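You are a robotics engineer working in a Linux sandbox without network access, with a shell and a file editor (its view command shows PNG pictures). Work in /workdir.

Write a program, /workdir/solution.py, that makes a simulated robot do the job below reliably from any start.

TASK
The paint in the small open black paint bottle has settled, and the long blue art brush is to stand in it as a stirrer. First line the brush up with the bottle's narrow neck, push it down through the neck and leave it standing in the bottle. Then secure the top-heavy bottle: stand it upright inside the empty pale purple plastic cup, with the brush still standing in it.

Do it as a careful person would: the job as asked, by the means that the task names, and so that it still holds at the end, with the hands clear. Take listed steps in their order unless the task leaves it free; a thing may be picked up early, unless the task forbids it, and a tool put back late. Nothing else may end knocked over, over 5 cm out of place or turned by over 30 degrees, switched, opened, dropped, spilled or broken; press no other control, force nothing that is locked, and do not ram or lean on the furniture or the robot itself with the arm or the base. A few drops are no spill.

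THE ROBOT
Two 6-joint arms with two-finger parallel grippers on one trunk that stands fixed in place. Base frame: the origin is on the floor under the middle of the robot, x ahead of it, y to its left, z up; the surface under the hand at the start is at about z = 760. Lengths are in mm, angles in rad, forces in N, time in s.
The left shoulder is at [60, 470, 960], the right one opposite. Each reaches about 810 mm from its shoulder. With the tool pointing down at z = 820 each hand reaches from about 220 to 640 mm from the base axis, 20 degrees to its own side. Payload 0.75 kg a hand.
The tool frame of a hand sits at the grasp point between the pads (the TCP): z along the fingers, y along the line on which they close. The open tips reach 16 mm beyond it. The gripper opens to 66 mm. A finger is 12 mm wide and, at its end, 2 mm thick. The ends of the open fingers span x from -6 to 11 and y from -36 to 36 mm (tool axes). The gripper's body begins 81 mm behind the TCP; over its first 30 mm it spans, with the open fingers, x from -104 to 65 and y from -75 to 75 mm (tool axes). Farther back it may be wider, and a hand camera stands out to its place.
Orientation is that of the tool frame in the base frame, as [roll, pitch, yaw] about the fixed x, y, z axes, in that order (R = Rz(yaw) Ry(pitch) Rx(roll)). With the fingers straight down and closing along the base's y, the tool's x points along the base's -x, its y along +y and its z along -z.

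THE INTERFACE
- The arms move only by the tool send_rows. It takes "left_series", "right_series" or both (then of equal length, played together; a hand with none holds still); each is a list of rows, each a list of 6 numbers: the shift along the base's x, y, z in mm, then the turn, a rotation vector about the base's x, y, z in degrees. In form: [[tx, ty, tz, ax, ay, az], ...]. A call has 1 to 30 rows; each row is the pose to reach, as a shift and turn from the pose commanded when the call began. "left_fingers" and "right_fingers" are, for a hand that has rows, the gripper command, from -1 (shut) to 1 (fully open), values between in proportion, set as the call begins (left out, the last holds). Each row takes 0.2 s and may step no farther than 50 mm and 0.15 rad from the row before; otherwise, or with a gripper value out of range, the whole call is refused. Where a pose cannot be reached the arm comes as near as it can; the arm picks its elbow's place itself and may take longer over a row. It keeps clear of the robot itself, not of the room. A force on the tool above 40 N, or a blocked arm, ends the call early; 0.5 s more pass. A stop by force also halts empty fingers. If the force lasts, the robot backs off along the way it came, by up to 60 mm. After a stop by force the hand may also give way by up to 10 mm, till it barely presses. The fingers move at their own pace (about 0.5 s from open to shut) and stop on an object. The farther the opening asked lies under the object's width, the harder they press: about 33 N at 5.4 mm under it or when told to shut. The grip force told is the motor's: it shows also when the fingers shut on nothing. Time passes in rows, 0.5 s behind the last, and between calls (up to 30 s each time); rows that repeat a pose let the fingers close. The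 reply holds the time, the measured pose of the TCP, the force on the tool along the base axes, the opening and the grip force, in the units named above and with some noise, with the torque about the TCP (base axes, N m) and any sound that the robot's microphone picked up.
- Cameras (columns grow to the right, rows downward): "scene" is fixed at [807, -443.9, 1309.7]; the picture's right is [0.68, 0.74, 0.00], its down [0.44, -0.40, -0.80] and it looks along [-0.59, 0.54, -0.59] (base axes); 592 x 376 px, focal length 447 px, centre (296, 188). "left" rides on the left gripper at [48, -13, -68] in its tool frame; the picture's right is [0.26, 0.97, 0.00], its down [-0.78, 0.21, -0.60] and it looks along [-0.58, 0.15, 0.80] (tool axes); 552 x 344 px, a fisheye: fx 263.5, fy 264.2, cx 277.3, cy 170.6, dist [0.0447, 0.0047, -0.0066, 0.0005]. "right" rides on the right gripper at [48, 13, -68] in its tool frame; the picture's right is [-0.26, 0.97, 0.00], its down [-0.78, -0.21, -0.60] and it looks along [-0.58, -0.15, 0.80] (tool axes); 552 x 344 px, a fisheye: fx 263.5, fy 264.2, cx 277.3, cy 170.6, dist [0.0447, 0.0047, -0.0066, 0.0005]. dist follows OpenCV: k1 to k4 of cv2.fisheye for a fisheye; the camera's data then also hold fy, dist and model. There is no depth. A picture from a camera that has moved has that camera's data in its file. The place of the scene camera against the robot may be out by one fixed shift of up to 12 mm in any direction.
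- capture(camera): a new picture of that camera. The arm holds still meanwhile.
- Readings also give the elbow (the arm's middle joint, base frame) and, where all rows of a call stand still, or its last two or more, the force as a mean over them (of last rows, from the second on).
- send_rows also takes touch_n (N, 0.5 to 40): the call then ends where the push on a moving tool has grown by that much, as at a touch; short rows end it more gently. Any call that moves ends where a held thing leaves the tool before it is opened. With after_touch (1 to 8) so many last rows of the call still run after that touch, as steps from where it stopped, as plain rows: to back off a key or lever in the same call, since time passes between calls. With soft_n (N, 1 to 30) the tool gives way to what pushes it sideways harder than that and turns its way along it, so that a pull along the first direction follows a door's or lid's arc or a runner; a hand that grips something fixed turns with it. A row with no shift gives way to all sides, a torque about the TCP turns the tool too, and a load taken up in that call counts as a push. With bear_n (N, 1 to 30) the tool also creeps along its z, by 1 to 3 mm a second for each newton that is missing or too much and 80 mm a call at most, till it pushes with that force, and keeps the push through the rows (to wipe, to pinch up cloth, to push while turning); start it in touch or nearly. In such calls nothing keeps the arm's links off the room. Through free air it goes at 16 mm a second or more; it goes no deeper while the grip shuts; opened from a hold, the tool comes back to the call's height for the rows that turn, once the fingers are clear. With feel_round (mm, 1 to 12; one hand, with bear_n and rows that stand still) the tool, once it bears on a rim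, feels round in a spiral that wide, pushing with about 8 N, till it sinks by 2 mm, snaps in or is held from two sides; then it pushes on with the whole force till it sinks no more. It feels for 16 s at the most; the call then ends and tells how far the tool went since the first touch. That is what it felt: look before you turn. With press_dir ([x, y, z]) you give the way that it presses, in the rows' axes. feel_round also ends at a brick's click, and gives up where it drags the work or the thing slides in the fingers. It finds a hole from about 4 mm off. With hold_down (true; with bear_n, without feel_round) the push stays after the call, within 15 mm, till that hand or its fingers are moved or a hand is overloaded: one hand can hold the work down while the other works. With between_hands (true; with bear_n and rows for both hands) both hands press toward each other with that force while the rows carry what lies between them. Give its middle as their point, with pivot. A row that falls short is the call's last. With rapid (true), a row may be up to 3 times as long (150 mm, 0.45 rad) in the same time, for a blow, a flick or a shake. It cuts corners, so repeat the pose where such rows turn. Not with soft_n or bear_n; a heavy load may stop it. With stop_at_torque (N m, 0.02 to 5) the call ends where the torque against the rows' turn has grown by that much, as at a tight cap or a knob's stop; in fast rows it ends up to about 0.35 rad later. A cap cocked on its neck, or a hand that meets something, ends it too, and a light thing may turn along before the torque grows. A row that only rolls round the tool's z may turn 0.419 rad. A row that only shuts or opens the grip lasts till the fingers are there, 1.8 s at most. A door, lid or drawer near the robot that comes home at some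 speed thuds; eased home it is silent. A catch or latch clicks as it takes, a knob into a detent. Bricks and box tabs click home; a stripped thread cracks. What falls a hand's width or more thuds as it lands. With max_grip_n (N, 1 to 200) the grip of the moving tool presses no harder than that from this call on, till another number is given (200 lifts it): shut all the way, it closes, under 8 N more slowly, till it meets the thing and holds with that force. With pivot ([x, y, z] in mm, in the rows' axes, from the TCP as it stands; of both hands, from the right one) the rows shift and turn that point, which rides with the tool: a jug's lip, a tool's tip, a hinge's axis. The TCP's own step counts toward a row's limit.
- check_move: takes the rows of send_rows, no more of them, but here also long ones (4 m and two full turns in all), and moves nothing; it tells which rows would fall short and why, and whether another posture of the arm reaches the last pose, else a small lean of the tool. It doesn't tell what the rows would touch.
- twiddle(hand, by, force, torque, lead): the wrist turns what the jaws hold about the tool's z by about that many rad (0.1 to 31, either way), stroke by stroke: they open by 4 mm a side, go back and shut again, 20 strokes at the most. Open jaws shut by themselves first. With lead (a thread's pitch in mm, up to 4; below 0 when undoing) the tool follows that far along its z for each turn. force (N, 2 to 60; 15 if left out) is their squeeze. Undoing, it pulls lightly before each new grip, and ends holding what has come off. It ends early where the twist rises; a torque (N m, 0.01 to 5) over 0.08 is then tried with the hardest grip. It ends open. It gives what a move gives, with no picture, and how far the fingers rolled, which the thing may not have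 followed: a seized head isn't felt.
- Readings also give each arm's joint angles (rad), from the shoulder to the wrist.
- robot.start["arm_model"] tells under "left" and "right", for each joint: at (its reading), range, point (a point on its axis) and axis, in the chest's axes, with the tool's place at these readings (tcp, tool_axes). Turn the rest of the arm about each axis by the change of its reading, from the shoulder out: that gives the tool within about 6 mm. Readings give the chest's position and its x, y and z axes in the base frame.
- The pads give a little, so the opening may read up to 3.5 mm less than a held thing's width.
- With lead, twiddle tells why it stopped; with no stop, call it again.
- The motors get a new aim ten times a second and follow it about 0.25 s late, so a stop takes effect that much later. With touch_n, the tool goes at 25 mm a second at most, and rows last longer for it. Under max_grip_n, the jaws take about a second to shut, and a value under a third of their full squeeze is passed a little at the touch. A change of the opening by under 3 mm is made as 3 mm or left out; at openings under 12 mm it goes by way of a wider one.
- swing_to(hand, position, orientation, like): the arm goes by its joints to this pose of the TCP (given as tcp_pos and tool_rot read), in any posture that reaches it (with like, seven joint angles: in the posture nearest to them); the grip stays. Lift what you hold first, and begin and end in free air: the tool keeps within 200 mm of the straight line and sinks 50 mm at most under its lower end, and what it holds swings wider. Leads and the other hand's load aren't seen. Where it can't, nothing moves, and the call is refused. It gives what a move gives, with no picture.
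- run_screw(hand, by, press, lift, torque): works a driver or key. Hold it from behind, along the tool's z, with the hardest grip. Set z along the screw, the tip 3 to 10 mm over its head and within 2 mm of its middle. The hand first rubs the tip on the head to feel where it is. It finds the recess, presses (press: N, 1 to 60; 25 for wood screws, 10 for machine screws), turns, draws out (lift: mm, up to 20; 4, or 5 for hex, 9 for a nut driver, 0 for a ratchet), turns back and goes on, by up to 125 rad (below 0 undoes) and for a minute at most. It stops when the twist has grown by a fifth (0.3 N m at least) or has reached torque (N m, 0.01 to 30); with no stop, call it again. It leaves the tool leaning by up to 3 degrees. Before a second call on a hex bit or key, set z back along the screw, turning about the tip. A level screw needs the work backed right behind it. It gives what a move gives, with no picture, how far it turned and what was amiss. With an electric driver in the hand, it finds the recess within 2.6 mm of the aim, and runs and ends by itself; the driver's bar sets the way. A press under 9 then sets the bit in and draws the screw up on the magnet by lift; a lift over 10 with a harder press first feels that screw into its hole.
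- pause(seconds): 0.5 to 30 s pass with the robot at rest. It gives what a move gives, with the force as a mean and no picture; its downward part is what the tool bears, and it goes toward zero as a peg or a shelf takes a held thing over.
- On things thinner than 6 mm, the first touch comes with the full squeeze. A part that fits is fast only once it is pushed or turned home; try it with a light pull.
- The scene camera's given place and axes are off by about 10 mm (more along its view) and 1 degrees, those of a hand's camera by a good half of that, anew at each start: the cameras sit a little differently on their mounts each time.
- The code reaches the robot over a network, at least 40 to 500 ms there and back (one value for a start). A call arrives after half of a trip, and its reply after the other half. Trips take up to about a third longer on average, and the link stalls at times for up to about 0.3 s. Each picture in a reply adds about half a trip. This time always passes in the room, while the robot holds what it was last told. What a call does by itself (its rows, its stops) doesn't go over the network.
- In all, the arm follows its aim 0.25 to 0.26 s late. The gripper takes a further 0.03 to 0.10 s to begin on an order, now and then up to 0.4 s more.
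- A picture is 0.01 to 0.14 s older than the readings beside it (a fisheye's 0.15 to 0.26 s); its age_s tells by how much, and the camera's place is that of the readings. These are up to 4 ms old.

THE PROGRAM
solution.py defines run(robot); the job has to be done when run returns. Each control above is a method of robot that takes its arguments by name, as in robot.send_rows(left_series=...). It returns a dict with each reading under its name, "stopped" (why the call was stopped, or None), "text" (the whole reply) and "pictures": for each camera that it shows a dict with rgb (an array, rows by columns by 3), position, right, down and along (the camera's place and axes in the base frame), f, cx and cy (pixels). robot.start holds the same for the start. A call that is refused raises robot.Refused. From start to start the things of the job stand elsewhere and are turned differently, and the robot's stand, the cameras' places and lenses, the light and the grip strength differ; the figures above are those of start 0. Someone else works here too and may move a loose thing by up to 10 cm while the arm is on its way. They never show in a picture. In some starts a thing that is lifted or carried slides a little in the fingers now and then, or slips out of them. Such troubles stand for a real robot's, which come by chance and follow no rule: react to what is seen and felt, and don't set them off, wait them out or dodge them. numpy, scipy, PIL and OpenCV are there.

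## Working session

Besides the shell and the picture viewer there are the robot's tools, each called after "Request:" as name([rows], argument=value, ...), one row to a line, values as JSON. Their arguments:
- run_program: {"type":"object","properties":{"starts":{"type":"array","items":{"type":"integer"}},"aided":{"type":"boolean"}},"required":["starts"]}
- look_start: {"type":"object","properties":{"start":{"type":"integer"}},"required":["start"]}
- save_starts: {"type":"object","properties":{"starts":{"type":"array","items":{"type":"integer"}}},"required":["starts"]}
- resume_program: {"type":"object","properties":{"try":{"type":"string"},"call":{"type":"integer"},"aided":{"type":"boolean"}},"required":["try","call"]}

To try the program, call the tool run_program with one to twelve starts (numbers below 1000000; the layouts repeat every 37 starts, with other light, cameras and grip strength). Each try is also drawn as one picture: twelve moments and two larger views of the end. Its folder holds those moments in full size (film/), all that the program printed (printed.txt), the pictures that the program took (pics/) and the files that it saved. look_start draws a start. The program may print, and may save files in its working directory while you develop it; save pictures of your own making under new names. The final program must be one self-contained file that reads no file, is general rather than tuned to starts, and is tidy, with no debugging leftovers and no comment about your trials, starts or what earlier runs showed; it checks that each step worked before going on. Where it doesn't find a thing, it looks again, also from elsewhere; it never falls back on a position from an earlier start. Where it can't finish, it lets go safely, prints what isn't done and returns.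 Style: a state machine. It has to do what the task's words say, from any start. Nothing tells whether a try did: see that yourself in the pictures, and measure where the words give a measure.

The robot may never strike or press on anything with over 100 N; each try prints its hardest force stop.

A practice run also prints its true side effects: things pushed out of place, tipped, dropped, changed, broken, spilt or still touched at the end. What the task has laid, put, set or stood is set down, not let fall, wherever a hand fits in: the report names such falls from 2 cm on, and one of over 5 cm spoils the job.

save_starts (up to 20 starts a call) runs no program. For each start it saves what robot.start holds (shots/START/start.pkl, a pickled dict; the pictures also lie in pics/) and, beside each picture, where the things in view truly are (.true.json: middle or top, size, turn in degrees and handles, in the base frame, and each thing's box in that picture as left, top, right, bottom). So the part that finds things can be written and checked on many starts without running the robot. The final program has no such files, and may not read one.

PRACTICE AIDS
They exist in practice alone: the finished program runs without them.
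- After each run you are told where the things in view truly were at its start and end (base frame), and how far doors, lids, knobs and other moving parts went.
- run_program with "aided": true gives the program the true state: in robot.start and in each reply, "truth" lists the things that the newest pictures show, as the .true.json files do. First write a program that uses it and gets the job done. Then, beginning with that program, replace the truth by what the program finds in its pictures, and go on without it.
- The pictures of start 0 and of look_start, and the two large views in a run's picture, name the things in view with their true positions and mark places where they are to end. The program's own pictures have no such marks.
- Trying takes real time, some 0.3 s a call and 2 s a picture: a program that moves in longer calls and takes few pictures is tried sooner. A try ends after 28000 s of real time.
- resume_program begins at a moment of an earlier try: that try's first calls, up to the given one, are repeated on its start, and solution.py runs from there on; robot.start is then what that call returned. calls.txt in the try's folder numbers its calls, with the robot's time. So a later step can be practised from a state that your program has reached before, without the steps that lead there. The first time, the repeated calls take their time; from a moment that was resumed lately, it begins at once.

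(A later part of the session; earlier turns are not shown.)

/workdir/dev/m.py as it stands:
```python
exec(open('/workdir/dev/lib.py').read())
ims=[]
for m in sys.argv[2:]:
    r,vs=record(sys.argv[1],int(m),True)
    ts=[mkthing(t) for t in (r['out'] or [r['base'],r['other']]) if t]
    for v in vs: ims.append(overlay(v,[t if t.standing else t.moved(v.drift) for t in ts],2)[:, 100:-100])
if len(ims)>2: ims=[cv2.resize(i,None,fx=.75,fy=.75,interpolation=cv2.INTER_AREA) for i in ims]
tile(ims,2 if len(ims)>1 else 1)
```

```bash
cd /workdir && cat > dev/s <<'E'
#!/bin/bash
# short summary of runs
for d in /workdir/runs/$1*; do echo "#### $(basename $d)"; grep -v -E '\] (swing|move|ease_down|set_fingers|viewpoints|calibrate)|hand err' $d/debug.txt | sed -E 's/ +/ /g; s/(bottle|cup|brush) \[[^]]*\] sup/\1/g; s/true centre diff/T/; s/measured/M/' | cut -c1-200; done
E
chmod +x dev/s; dev/s 018
```

```text
#### 018_start12
== survey call None t 0.0
 [('bottle', [437.0, 85.0], 0.88), ('cup', [319.0, 19.0], 0.93), ('brush', [393.0, -155.0], 0.7)]
== pick_brush call 21 t 20.3
 [21] brush_pick 126 right [130.0, -0.26, 1.0, 0.0] 
!! Setback the brush has moved
== recover call 28 t 30.5
!! Refused 1.003030303030303 is not a number from -1 to 1
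== recover call 31 t 35.6
!! Refused 1.003030303030303 is not a number from -1 to 1
== recover call 32 t 37.1
!! Refused 1.003030303030303 is not a number from -1 to 1
== recover call 33 t 38.6
!! Refused 1.003030303030303 is not a number from -1 to 1
== recover call 34 t 40.1
!! Refused 1.003030303030303 is not a number from -1 to 1
== recover call 35 t 41.7
!! Refused 1.003030303030303 is not a number from -1 to 1
== recover call 36 t 43.2
!! Refused 1.003030303030303 is not a number from -1 to 1
== recover call 37 t 44.7
!! Refused 1.003030303030303 is not a number from -1 to 1
== recover call 38 t 46.2
!! Refused 1.003030303030303 is not a number from -1 to 1
== recover call 39 t 47.7
!! Refused 1.003030303030303 is not a number from -1 to 1
== recover call 40 t 49.2
!! Refused 1.003030303030303 is not a number from -1 to 1
== recover call 41 t 50.8
!! Refused 1.003030303030303 is not a number from -1 to 1
== recover call 42 t 52.2
!! Refused 1.003030303030303 is not a number from -1 to 1
== recover call 43 t 53.8
!! Refused 1.003030303030303 is not a number from -1 to 1
== recover call 44 t 55.3
!! Refused 1.003030303030303 is not a number from -1 to 1
== recover call 45 t 56.8
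!! Refused 1.003030303030303 is not a number from -1 to 1
== recover call 46 t 58.3
!! Refused 1.003030303030303 is not a number from -1 to 1
#### 018_start2
== survey call None t 0.0
 [('bottle', [501.0, 191.0], 0.77), ('cup', [398.0, -7.0], 0.72), ('brush', [472.0, -304.0], 0.84)]
== pick_brush call 21 t 26.3
 [21] brush_pick inf None 0 
== shift_bottle call 21 t 26.3
 [21] bottle_shift 160 [455.5 112.6 760. ] (4.7s)
 [43] touch_down 1.9 
== survey call 46 t 75.0
 [('bottle', [456.0, 114.0], 0.85), ('cup', [397.0, -5.0], 0.75), ('brush', [471.0, -302.0], 0.87)]
== pick_brush call 68 t 104.4
 [68] brush_pick 27 right [156.0, 0.0, 1.0, -0.15] 
 [82] touch_down 3.7 
 [87] touch_down 2.7 
== line_up call 90 t 140.8
 M6 [100, 104] bottle 0.83 brush 0.88 offset [ -2.2 -20.7 132.8] tilt [5.9 1.2]
 T [ 8. -18. 196.] M [ 9.5 -18.3 196.6] tilts 0 86
 M7 [108, 112] bottle 0.81 brush 0.89 offset [ -0.9 1. 113.1] tilt [0.1 0.2]
 T [ -1. 1. 177.] M [ -0.7 1.4 177.6] tilts 0 91
== push_down call 112 t 175.0
 M8 [120, 124] bottle 0.81 brush 0.92 offset [ 0.8 -1.9 66.1] tilt [-0.1 -0.1]
 T [ 0. -3. 129.] M [ 0.6 -2.2 130.6] tilts 0 91
 [133] touch_down -0.5 
== check_brush call 136 t 214.4
 M9 [137, 140] bottle 0.80 brush 0.90 offset [ 1.2 -0.2 -0.9] tilt [-1.4 0.5]
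 T [-2. 1. 69.] M [-1.6 0.7 63.6] tilts 0 92
== lift_bottle call 140 t 218.8
 [140] bottle_carry 44 left [-1.57, 0.35, -1.92] 
== carry_bottle call 162 t 253.5
 M15 [170, 174] cup 0.95 bottle 0.77 offset [ 3.7 6.4 96.4] tilt [-4. -2.6]
 T [ 1. 4. 109.] M [ 0.3 4.2 107.8] tilts 0 4
 M16 [178, 182] cup 0.92 bottle 0.66 offset [ 1.3 0.4 86.8] tilt [-0.8 -0.1]
 T [ 1. 0. 99.] M [ 0.6 0.3 98.3] tilts 0 1
== lower_bottle call 182 t 287.5
 [195] touch_down -0.3 
== check_end call 198 t 315.9
 M17 [199, 203] cup 0.91 brush 0.75 offset [ 4.1 -1.8 5. ] tilt [-1.1 2.1]
 T [ 2. 1. 84.] M [ 2.1 2.2 80.9] tilts 0 91
== finish call 203 t 321.8
#### 018_start3
== survey call None t 0.0
 [('bottle', [379.0, 138.0], 0.92), ('cup', [294.0, 20.0], 0.84), ('brush', [253.0, -206.0], 0.76)]
== pick_brush call 21 t 22.4
 [21] brush_pick 11 right [143.0, 0.0, 1.0, 0.0] 
 M1 [28] FAILED the brush is not where it was expected
!! Setback the brush is not where it was expected
== recover call 28 t 32.1
== survey call 32 t 38.7
 [('bottle', [381.0, 140.0], 0.92), ('cup', [295.0, 22.0], 0.84), ('brush', [284.0, -71.0], 0.67)]
== pick_brush call 57 t 65.9
 [57] brush_pick 8 right [156.0, 0.0, 1.0, 0.0] 
 [72] touch_down 1.8 
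 [78] touch_down 1.8 
== line_up call 81 t 100.6
 M5 [92, 96] bottle 0.87 brush 0.75 offset [ 3.2 5.2 142.7] tilt [-1.7 -2.9]
 T [ -3. 0. 207.] M [ -0. -0.5 207. ] tilts 0 95
 M6 [101, 105] bottle 0.73 brush 0.79 offset [ -0.8 0.4 113.8] tilt [ 0.4 -0.5]
 T [ -3. 0. 177.] M [ 0.1 -0.6 178.3] tilts 0 92
== push_down call 105 t 131.3
 M7 [113, 117] bottle 0.85 brush 0.92 offset [-1.5 1.7 65.2] tilt [-0.3 -1. ]
 T [ -4. 0. 130.] M [ -2.2 -0.2 129.7] tilts 0 93
 [126] touch_down 1.1 
== check_brush call 129 t 165.3
 M8 [130, 133] bottle 0.93 brush 0.88 offset [1.1 1.2 3.4] tilt [-1. -1.3]
 T [-2. -2. 69.] M [-0.9 -1.2 67.8] tilts 0 94
== lift_bottle call 133 t 168.8
 [133] bottle_carry 87 right [1.57, 0.35, 2.09] 
 M9 [139] FAILED the bottle is not where it was expected
!! Setback the bottle is not where it was expected
== recover call 139 t 177.0
== survey call 141 t 180.4
 [('bottle', [386.0, 140.0], 0.59), ('cup', [301.0, 23.0], 0.85), ('brush', [386.0, 140.0], 0.0)]
== check_brush call 173 t 215.8
 M10 [177, 181] bottle 0.89 brush 0.89 offset [ 1.3 2.5 -6.8] tilt [-1.1 -1.9]
 T [-2. -2. 69.] M [-0.9 -1.2 57.6] tilts 0 94
== lift_bottle call 181 t 226.3
 [181] bottle_carry 95 right [1.57, 0.35, 2.09] 
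!! Setback the bottle has moved
== recover call 188 t 237.6
== survey call 190 t 241.0
 [('bottle', [387.0, 140.0], 0.65), ('cup', [301.0, 22.0], 0.84), ('brush', [387.0, 140.0], 0.0)]
== check_brush call 222 t 275.7
 M12 [226, 230] bottle 0.88 brush 0.95 offset [1. 2.5 0.3] tilt [-1. -2.1]
 T [-2. -2. 69.] M [-0.9 -1.5 64.7] tilts 0 94
== lift_bottle call 230 t 286.8
 [230] bottle_carry 91 right [1.57, 0.35, 2.27] 
 M13 [237] FAILED the bottle is not where it was expected
!! Setback the bottle is not where it was expected
== recover call 237 t 298.4
== survey call 239 t 301.8
 [('bottle', [390.0, 142.0], 0.51), ('cup', [305.0, 24.0], 0.84), ('brush', [390.0, 142.0], 0.0)]
== check_brush call 271 t 336.5
 M14 [275, 278] bottle 0.90 brush 0.85 offset [0.7 1.7 2.6] tilt [-0.9 -1.6]
 T [-2. -2. 69.] M [-1. -1.5 67.1] tilts 0 94
== lift_bottle call 278 t 346.1
 [278] bottle_carry 102 right [1.57, 0.35, 1.92] 
== carry_bottle call 295 t 369.8
 M19 [303, 307] cup 0.84 bottle 0.69 offset [-3.8 -1.2 98.5] tilt [-2.7 -3.1]
 T [ -5. -3. 110.] M [ -6.1 -3.8 109.9] tilts 0 3
 M20 [311, 315] cup 0.84 bottle 0.80 offset [ 1.8 -0.3 85.2] tilt [0.6 0.3]
 T [ 1. 1. 97.] M [ 2.4 -0. 96.7] tilts 0 1
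== lower_bottle call 315 t 399.0
 [328] touch_down -1.3 
== check_end call 331 t 424.2
 M21 [332, 335] cup 0.91 brush 0.82 offset [1.3 7.6 5. ] tilt [-0.2 -2.8]
 T [ 1. 1. 83.] M [ 0.9 2. 80.9] tilts 0 94
== finish call 335 t 428.2
```

```bash
cd /workdir && sed -n '/== pick_brush/,/== recover call 31/p' runs/018_start12/debug.txt | cut -c1-200; python dev/m.py 018_start12 0 1; cp dev/g.png dev/g1.png; sed -n '/M9/,/M14/p' runs/018_start3/debug.txt | grep -E 'M[0-9]+ ' | cut -c1-200; python dev/m.py 018_start3 9 11 13 15
```

```text
== pick_brush call 21 t 20.3
  [21] brush_pick 126 right [130.0, -0.26, 1.0, 0.0] 
  [22] set_fingers r 32.0 -> 31.9 
  [23] swing r [ 84  60 137  22 100 -90] at [385.5 -49.6 865. ] err [ 0.2 -0.6  0.5] 
  M0 [25] brush [ 391.4 -119.8  764.7] sup 0.93 hand err [-0.1 -1.  14.4] [4.8 0.1 0.1]
  [26] move r to [387.5   2.5 807.4] err [ 0.9 -0.7 -0.1] 
  M1 [28] brush [ 392.8 -149.7  764.7] sup 0.88 hand err [-0.   0.8 -0.2] [ 3.6  0.1 -0. ]
!! Setback the brush has moved
== recover call 28 t 30.5
  [29] set_fingers r 32.0 -> 31.9 
  [30] move r to [389.3  -9.4 872.7] err [ 0.9  0.8 -1. ] 
!! Refused 1.003030303030303 is not a number from -1 to 1
== recover call 31 t 35.6
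  M9 [139] FAILED the bottle is not where it was expected
  M10 [177, 181] bottle [379.2 149.7 760. ] sup 0.89 brush [380.5 152.2 753.2] sup 0.89 offset [ 1.3  2.5 -6.8] tilt [-1.1 -1.9]
  M11 [188] bottle [353.8 182.2 760. ] sup 0.58 hand err [  0.9  -1.2 -10. ] [-5.2  4.7 -0.2]
  M12 [226, 230] bottle [378.1 147.2 760. ] sup 0.88 brush [379.1 149.7 760.3] sup 0.95 offset [1.  2.5 0.3] tilt [-1.  -2.1]
  M13 [237] FAILED the bottle is not where it was expected
  M14 [275, 278] bottle [379.2 146.2 760. ] sup 0.90 brush [379.9 147.9 762.6] sup 0.85 offset [0.7 1.7 2.6] tilt [-0.9 -1.6]
```

View /workdir/dev/g1.png

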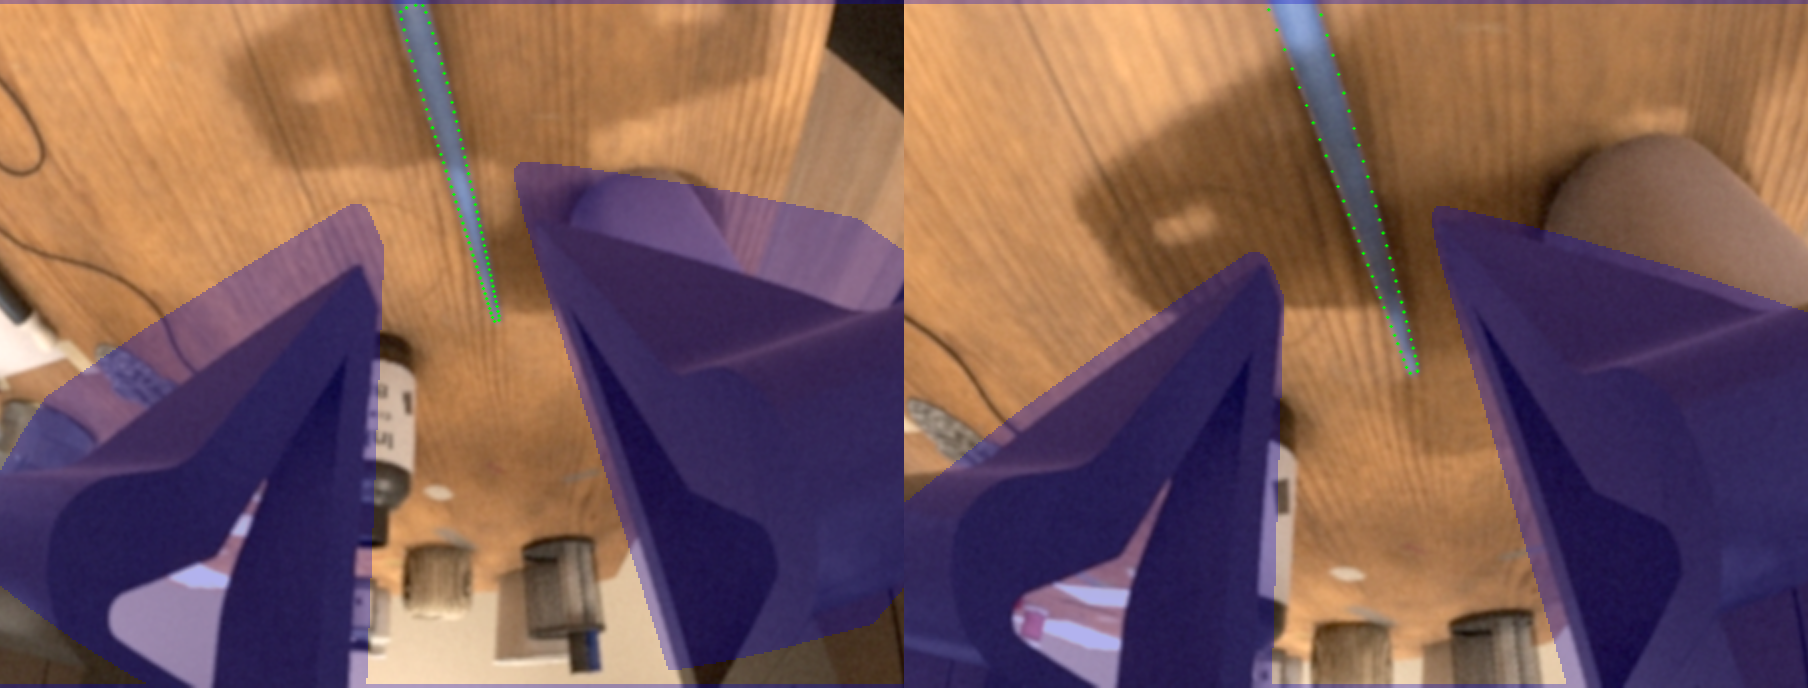

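View /workdir/dev/g.png

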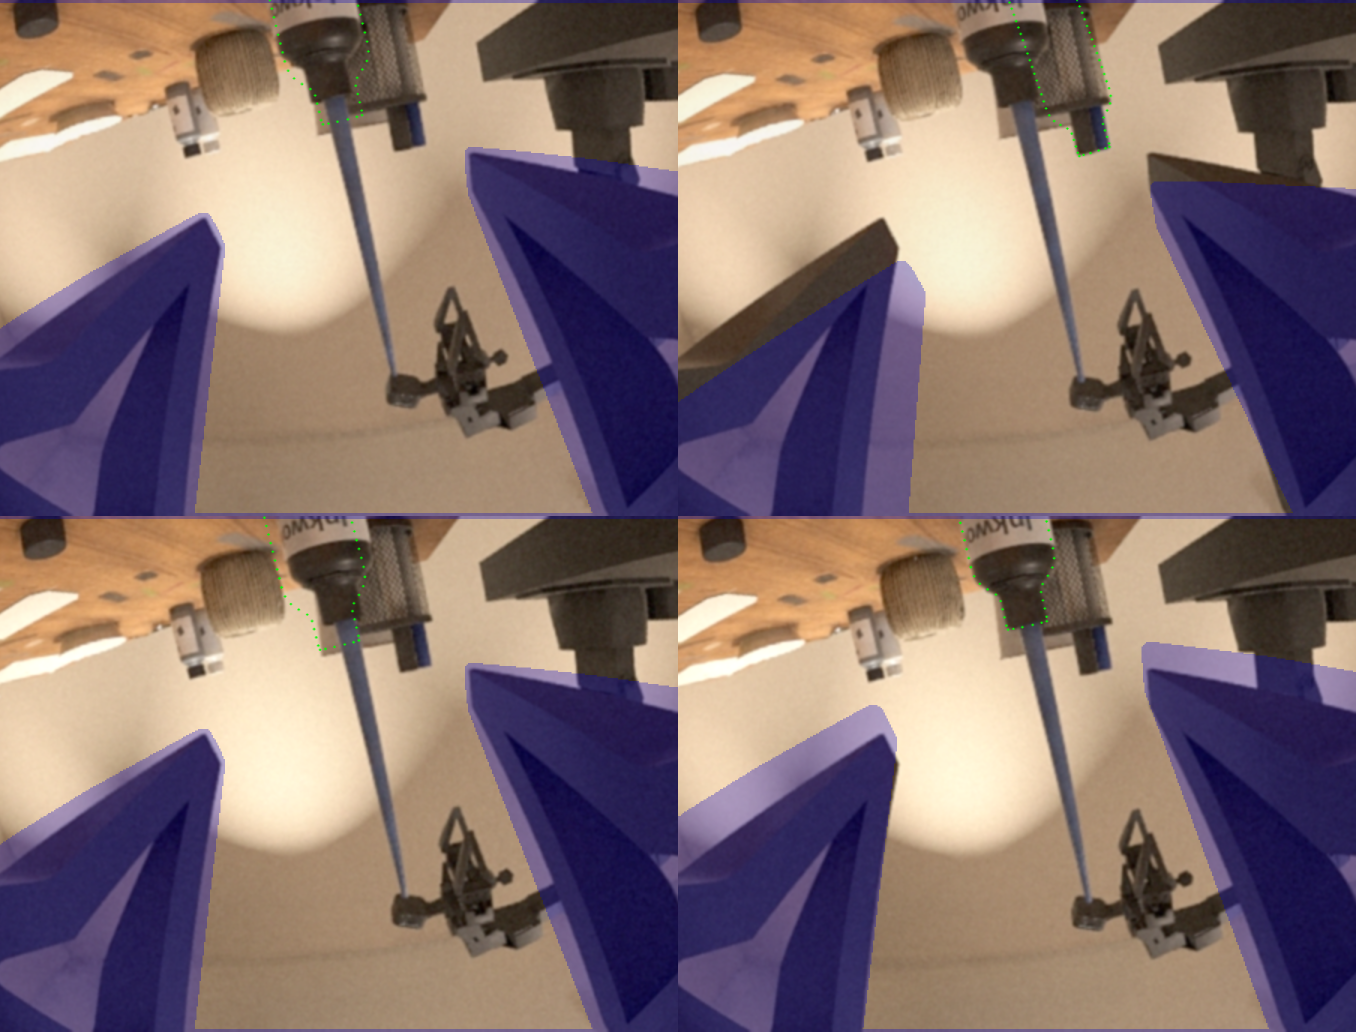

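```bash
cd /workdir && ls src dev runs | head -100 && wc -l src/*.py && cat mk && cat src/a_head.py src/b_view.py src/c_shapes.py
```

```text
dev:
base.py
bot.png
cam.py
crops.py
cup.png
debug.py
e1.py
e2.py
e3.py
e4.py
e5.py
e6.py
e7.py
exp_common.py
g.png
g1.png
grid.py
lib.py
m.py
m0.png
m12.png
m16.png
m20.png
m24.png
m28.png
m32.png
m36.png
m4.png
m8.png
mont.py
rec.pkl
rem.py
resume.txt
s
s5.png
summ.py
summ2.py
t1.py
t10.py
t11.py
t12.py
t13.py
t14.py
t15.py
t16.py
t17.py
t18.py
t19.py
t2.py
t20.py
t21.py
t3.py
t4.py
t5.py
t6.py
t7.py
t8.py
t9.py

runs:
003_start5
004_start5
005_start0
005_start1
005_start2
006_start25
007_start4
008_start4
008_start7
009_start4
010_start4
011_start4
012_start5
013_start5
014_start5
015_start25
015_start3
016_start25
017_start25
018_start12
018_start2
018_start3

src:
a_head.py
b_view.py
c_shapes.py
c_x_search.py
d_fingers.py
e_kinematics.py
f_room.py
g_arm.py
h_eyes.py
i_plans.py
j_job.py
   91 src/a_head.py
  133 src/b_view.py
  107 src/c_shapes.py
  244 src/c_x_search.py
   66 src/d_fingers.py
  118 src/e_kinematics.py
   47 src/f_room.py
  170 src/g_arm.py
  109 src/h_eyes.py
  226 src/i_plans.py
  440 src/j_job.py
 1751 total
#!/bin/bash
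cd /workdir
if [ "$1" = d ]; then cat src/*.py dev/debug.py > solution.py; else cat src/*.py > solution.py; fi
python -m py_compile solution.py && wc -l solution.py
"""Stand the blue brush in the open paint bottle, then stand the bottle in the purple cup.

One hand works while the other carries its camera round the work.  The arm readings are
too coarse for the narrow neck, so every close step is steered by the outlines of the
brush, the bottle and the cup, fitted to the pictures.  Lengths are in mm, angles in rad.
"""
import copy
import itertools

import cv2
import numpy as np
from scipy.ndimage import distance_transform_edt, map_coordinates
from scipy.sparse.csgraph import dijkstra
from scipy.spatial.transform import Rotation

TABLE = 760.0
UP = np.array([0.0, 0.0, 1.0])
HANDS = ('right', 'left')
OTHER = {'right': 'left', 'left': 'right'}
SIDE = {'right': 1.0, 'left': -1.0}


# ---------------------------------------------------------------- geometry

def norm(v):
    return np.linalg.norm(v, axis=-1)


def unit(v):
    v = np.asarray(v, float)
    return v / np.maximum(norm(v), 1e-12)[..., None]


def flat(v):
    return np.asarray(v, float) * [1.0, 1.0, 0.0]


def heading(angle):
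    return np.stack([np.cos(angle), np.sin(angle), 0.0 * np.asarray(angle)], -1)


def bearing(v):
    return np.arctan2(v[..., 1], v[..., 0])


def wrap(angle):
    return (angle + np.pi) % (2 * np.pi) - np.pi


def turn(vector):
    return cv2.Rodrigues(np.asarray(vector, float))[0]


def turn_vector(matrix):
    return Rotation.from_matrix(matrix).as_rotvec()


def turn_between(a, b):
    """The shortest turn that takes direction a to direction b, as a rotation vector."""
    cross = np.cross(a, b)
    return unit(cross) * np.arctan2(norm(cross), a @ b)


def smooth_step(x, low, high):
    return np.clip((x - low) / (high - low), 0.0, 1.0)


class Pose:
    """A rigid frame: its place and its axes (as columns)."""

    def __init__(self, place=(0.0, 0.0, 0.0), axes=None):
        self.place = np.array(place, float)
        self.axes = np.eye(3) if axes is None else np.array(axes, float)

    def __matmul__(self, other):
        return Pose(self.apply(other.place), self.axes @ other.axes)

    def apply(self, points):
        return np.asarray(points, float) @ self.axes.T + self.place

    def inverse(self):
        return Pose(-self.place @ self.axes, self.axes.T)

    def shifted(self, shift):
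        return Pose(self.place + shift, self.axes)

    def turned(self, vector, about):
        matrix = turn(vector)
        return Pose(about + matrix @ (self.place - about), matrix @ self.axes)


# ---------------------------------------------------------------- pictures

WOOD = np.array([165.0, 102.0, 57.0], np.float32)


class View:
    """A picture, balanced on the colour of the table, with its camera.

    `pose` is the best estimate of the camera and `given` is what the readings say.
    `slack` tells how far the latter may be out, in mm and rad about the point `pivot`.
    `drift` takes a held thing from where it is now to where it was when the picture was taken.
    """

    def __init__(self, picture, wood=None):
        rgb = np.asarray(picture['rgb'], np.float32)
        self.height, self.width = rgb.shape[:2]
        u, _, vt = np.linalg.svd(np.column_stack([picture['right'], picture['down'], picture['along']]))
        self.given = Pose(picture['position'], u @ vt)
        self.pose = self.given
        self.pivot = self.given.place
        self.slack = (8.0, 0.015)
        self.drift = Pose()
        self.focal = np.array([picture['f'], picture.get('fy', picture['f'])], float)
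        self.centre = np.array([picture['cx'], picture['cy']], float)
        self.fisheye = np.array(picture['dist'], float) if picture.get('model') == 'fisheye' else None
        soft = cv2.GaussianBlur(rgb, (0, 0), 0.7)
        self.wood = self._table_colour(soft, wood)
        self.colour = soft * (WOOD / self.wood)
        self.maps = self._colour_maps()
        self.tool = self.valid = None
        self.mask()

    def mask(self, covered=None):
        """Leave out the picture's border, and the pixels marked as covered."""
        self.valid = np.zeros((self.height, self.width), np.float32)
        self.valid[2:-2, 2:-2] = 1.0
        if self.fisheye is not None:
            rows, columns = np.indices(self.valid.shape)
            self.valid[np.hypot(columns - self.centre[0], rows - self.centre[1]) > 1.09 * self.focal[0]] = 0.0
        if covered is not None:
            self.valid[covered] = 0.0

    @staticmethod
    def _table_colour(rgb, earlier):
        red, green, blue = (rgb[::3, ::3, k] + 1.0 for k in range(3))
        wooden = ((red > 70) & (red < 250) & (red > 2.1 * blue) & (red < 4.5 * blue)
                  & (red > 1.3 * green) & (red < 2.0 * green))
        if wooden.mean() < 0.03:
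            return WOOD if earlier is None else earlier
        return np.array([np.median(c[wooden]) for c in (red, green, blue)], np.float32)

    def _colour_maps(self):
        """How well each pixel fits each kind of surface, from 0 to 1."""
        red, green, blue = (np.log((self.colour[..., k] + 4.0) / (WOOD[k] + 4.0)) for k in range(3))
        cool = blue - red
        purple = 0.55 * red + 0.45 * blue - green
        dark = 1.0 - smooth_step(self.colour[..., 0], 44.0, 81.0)
        lit = smooth_step(self.colour[..., 1], 20.0, 34.0)
        pale = smooth_step(cool, 0.22, 0.45) * lit
        deep = smooth_step(cool, 1.1, 1.4)
        maps = {'dark': dark,
                'black': np.maximum(dark, 0.6 * pale * (1.0 - smooth_step(self.colour[..., 0], 75.0, 115.0))),
                'blue': np.maximum(deep, smooth_step(cool, 0.5, 1.2) * smooth_step(purple, 0.02, 0.07)) * lit,
                'tinted': np.maximum(deep, smooth_step(cool, 0.1, 0.4) * smooth_step(purple, 0.03, 0.09)) * lit,
                'lilac': (smooth_step(purple, 0.03, 0.06) * smooth_step(cool, 0.05, 0.2)
                          * (1.0 - smooth_step(cool, 1.0, 1.2)) * smooth_step(self.colour[..., 1], 12.0, 24.0)),
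                'labelled': np.maximum(dark, pale)}
        maps['foreign'] = np.maximum(dark, smooth_step(np.maximum(np.abs(cool), np.abs(red - green)), 0.16, 0.26))
        return {name: image.astype(np.float32) for name, image in maps.items()}

    def project(self, points):
        local = (np.asarray(points, float) - self.pose.place) @ self.pose.axes
        if self.fisheye is None:
            return local[..., :2] / np.maximum(local[..., 2:], 1e-3) * self.focal + self.centre
        off_axis = np.maximum(np.hypot(local[..., 0], local[..., 1]), 1e-9)
        angle = np.arctan2(off_axis, local[..., 2])
        square, k = np.minimum(angle, 1.6) ** 2, self.fisheye
        radius = angle * (1 + square * (k[0] + square * (k[1] + square * (k[2] + square * k[3]))))
        return local[..., :2] * (radius / off_axis)[..., None] * self.focal + self.centre

    @staticmethod
    def sample(image, pixels):
        shape = pixels.shape[:-1]
        grid = np.clip(pixels, -9, 9999).astype(np.float32).reshape(-1, 2)
        count = len(grid)
        grid = np.vstack([grid, np.zeros((1024 - count % 1024, 2), np.float32)]).reshape(-1, 1024, 2)
        values = cv2.remap(image, grid, None, cv2.INTER_LINEAR)
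        return values.reshape((-1,) + image.shape[2:])[:count].reshape(shape + image.shape[2:])

    def sees(self, points):
        return self.sample(self.valid, self.project(points)) > 0.99

    def edges(self, points, normals, kind, reach):
        """Seek the rim of a surface of this kind (if None, of a finger) near points of its expected outline.

        Gives how far outward the rim lies (pixels), how clear it is (0 to 1), and the
        pixels per mm at each point.
        """
        pixels = self.project(points)
        tangents = np.cross(normals, unit(points - self.pose.place))
        along = unit(self.project(points + 0.2 * tangents) - pixels)
        across = along[:, ::-1] * [1.0, -1.0]
        gain = np.sum((self.project(points + 0.2 * normals) - pixels) * across, 1) / 0.2
        across *= np.sign(gain)[:, None]
        steps = np.arange(-2 * reach - 6, 2 * reach + 7) / 2.0
        grid = (pixels[:, None, None] + steps[None, :, None, None] * across[:, None, None]
                + np.array([-1.2, 0.0, 1.2])[None, None, :, None] * along[:, None, None])
        colour = self.sample(self.colour, grid).mean(2)
        count = len(steps) - 10

        def window(values, lag):
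            return values[:, 5 + lag:5 + lag + count]

        change = window(colour, 2) - window(colour, -2)
        size = norm(change)
        if kind:
            inside = self.sample(self.maps[kind], grid).mean(2)
            common = 0.55 if kind == 'labelled' else 0.8
            gate = np.maximum(window(inside, -2), window(inside, -4)) - common * window(inside, 5)
        else:
            gate = smooth_step(change[..., 0], 0.0, 6.0) * (1.0 - smooth_step(window(colour, -4)[..., 0], 90, 140))
        places = steps[5:-5]
        peak = np.zeros(size.shape, bool)
        peak[:, 1:-1] = (size[:, 1:-1] >= size[:, :-2]) & (size[:, 1:-1] > size[:, 2:])
        strength = np.sqrt(size * 30.0) * np.clip(gate, 0.0, 1.0) * peak * (size > 7.0)
        best = np.clip(np.argmax(strength * np.exp(-0.4 * (places / reach) ** 2), 1), 1, count - 2)
        rows = np.arange(len(best))
        before, at, after = (size[rows, best + k] for k in (-1, 0, 1))
        offset = places[best] + 0.25 * np.clip((after - before) / np.maximum(2 * at - before - after, 1e-6), -1, 1)
        seen = self.sample(self.valid, pixels + offset[:, None] * across) > 0.99
        return offset, smooth_step(strength[rows, best], 4.0, 20.0) * seen, np.abs(gain)


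# ---------------------------------------------------------------- round things and their outlines

class Shape:
    """A solid of revolution, given as (height, radius) pairs, and how it looks.

    `kind` names the colour map of its rim; `bands` are (low, high, colour map, weight) zones.
    """

    def __init__(self, name, profile, kind, bands):
        self.name, self.kind, self.bands = name, kind, bands
        self.heights, self.radii = np.array(profile, float).T
        self.low, self.high, self.widest = self.heights[0], self.heights[-1], self.radii.max()

    def radius(self, height):
        return np.interp(height, self.heights, self.radii, left=-9.0, right=-9.0)


BOTTLE = Shape('bottle', [(0, 15.5), (2, 17.2), (69, 17.2), (73, 16.3), (76, 14.3), (79, 11.3), (82, 8.5), (96, 8.5)],
               'labelled', [(64, 94, 'black', 1.0), (14, 58, 'labelled', 1.0), (2, 10, 'black', 0.5)])
CUP = Shape('cup', [(0, 22.3), (2, 23.5), (70, 29.4), (71, 30.6), (73, 30.6)],
            'lilac', [(38, 71, 'lilac', 1.0), (8, 34, 'lilac', 1.0)])
BRUSH = Shape('brush', [(60, 3.8), (75, 4.4), (90, 4.6), (110, 4.3), (175, 2.9), (224, 1.7)],
              'blue', [(64, 135, 'blue', 1.0), (140, 215, 'blue', 1.0)])
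CUP_FLOOR = 4.0
BRUSH_LYING = 4.7


class Thing:
    """A shape at a place.  The origin is the middle of the foot, or the tip of the bristles."""

    def __init__(self, shape, origin, axis, standing=True):
        self.shape, self.standing = shape, standing
        self.origin, self.axis = np.array(origin, float), unit(axis)
        self.support = self.taper = 0.0

    def at(self, height):
        return self.origin + np.multiply.outer(height, self.axis)

    @property
    def middle(self):
        return self.at((self.shape.low + self.shape.high) / 2)

    def moved(self, pose, standing=None):
        return Thing(self.shape, pose.apply(self.origin), pose.axes @ self.axis,
                     self.standing if standing is None else standing)

    def copy(self, standing=None):
        return self.moved(Pose(), standing)

    def reversed(self):
        return Thing(self.shape, 2 * self.middle - self.origin, -self.axis, self.standing)

    def on_table(self):
        if self.shape is BRUSH:
            return Thing(BRUSH, flat(self.origin) + (TABLE + BRUSH_LYING) * UP, flat(self.axis))
        return Thing(self.shape, flat(self.origin) + TABLE * UP, UP)

    def depth(self, points):
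        """How far the points lie inside the thing (below 0: outside)."""
        height = (points - self.origin) @ self.axis
        return self.shape.radius(height) - norm(points - self.at(height))

    def hides(self, points, eye):
        """Whether the thing stands between each point and the eye."""
        rays = points - eye
        reach = (self.shape.high - self.shape.low) / 2 + self.shape.widest
        ranges = norm(self.middle - eye) + np.arange(-reach, reach, 3.0)
        inside = self.depth(eye + unit(rays)[:, None] * ranges[:, None]) > -1.0
        return (inside & (ranges < norm(rays)[:, None])).any(1)

    def outline(self, eye, gap):
        """Points about `gap` apart on the outline as seen from the eye, and their outward normals."""
        heights = np.r_[self.shape.low, self.shape.heights, self.shape.high]
        radii = np.r_[0.0, self.shape.radii, 0.0]
        rise = (eye - self.origin) @ self.axis
        toward = eye - self.at(rise)
        distance = max(norm(toward), 1e-3)
        toward = unit(toward)
        aside = np.cross(self.axis, toward)
        faces = unit(np.column_stack([np.diff(heights), -np.diff(radii)]))
        cosine = (radii[:-1] + faces[:, 1] * (heights[:-1] - rise) / np.maximum(faces[:, 0], 1e-9)) / distance
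        limb = np.arccos(np.clip(cosine, -1.0, 1.0))
        marks = []
        for k, face in enumerate(faces):
            step_h, step_r = heights[k + 1] - heights[k], radii[k + 1] - radii[k]
            if abs(cosine[k]) < 1.0:
                count = int(round(np.hypot(step_h, step_r) / gap))
                marks += [(heights[k] + step_h * t, radii[k] + step_r * t, limb[k], *face)
                          for t in (np.arange(count) + 0.5) / max(count, 1)]
            if k + 1 < len(faces):
                count = int(round(abs(limb[k + 1] - limb[k]) * radii[k + 1] / gap))
                for t in (np.arange(count) + 0.5) / max(count, 1):
                    angle = limb[k] + (limb[k + 1] - limb[k]) * t
                    normal = unit([rise - heights[k + 1], radii[k + 1] - distance * np.cos(angle)])
                    marks.append((heights[k + 1], radii[k + 1], angle,
                                  *normal * np.sign(normal @ (face + faces[k + 1]))))
        if not marks:
            return np.zeros((0, 3)), np.zeros((0, 3))
        height, radius, angle, outward, upward = np.vstack([marks, np.array(marks) * [1, 1, -1, 1, 1]]).T
        spokes = np.cos(angle)[:, None] * toward + np.sin(angle)[:, None] * aside
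        points = self.at(height) + radius[:, None] * spokes
        normals = outward[:, None] * spokes + (upward * (np.abs(upward) > 0.1))[:, None] * self.axis
        ray = unit(points - eye)[:, None] * np.arange(-100.0, 101.0, 2.5)[:, None]
        outer = self.depth((points + 0.3 * normals)[:, None] + ray).max(1) < 0.0
        return points[outer], normals[outer]
```

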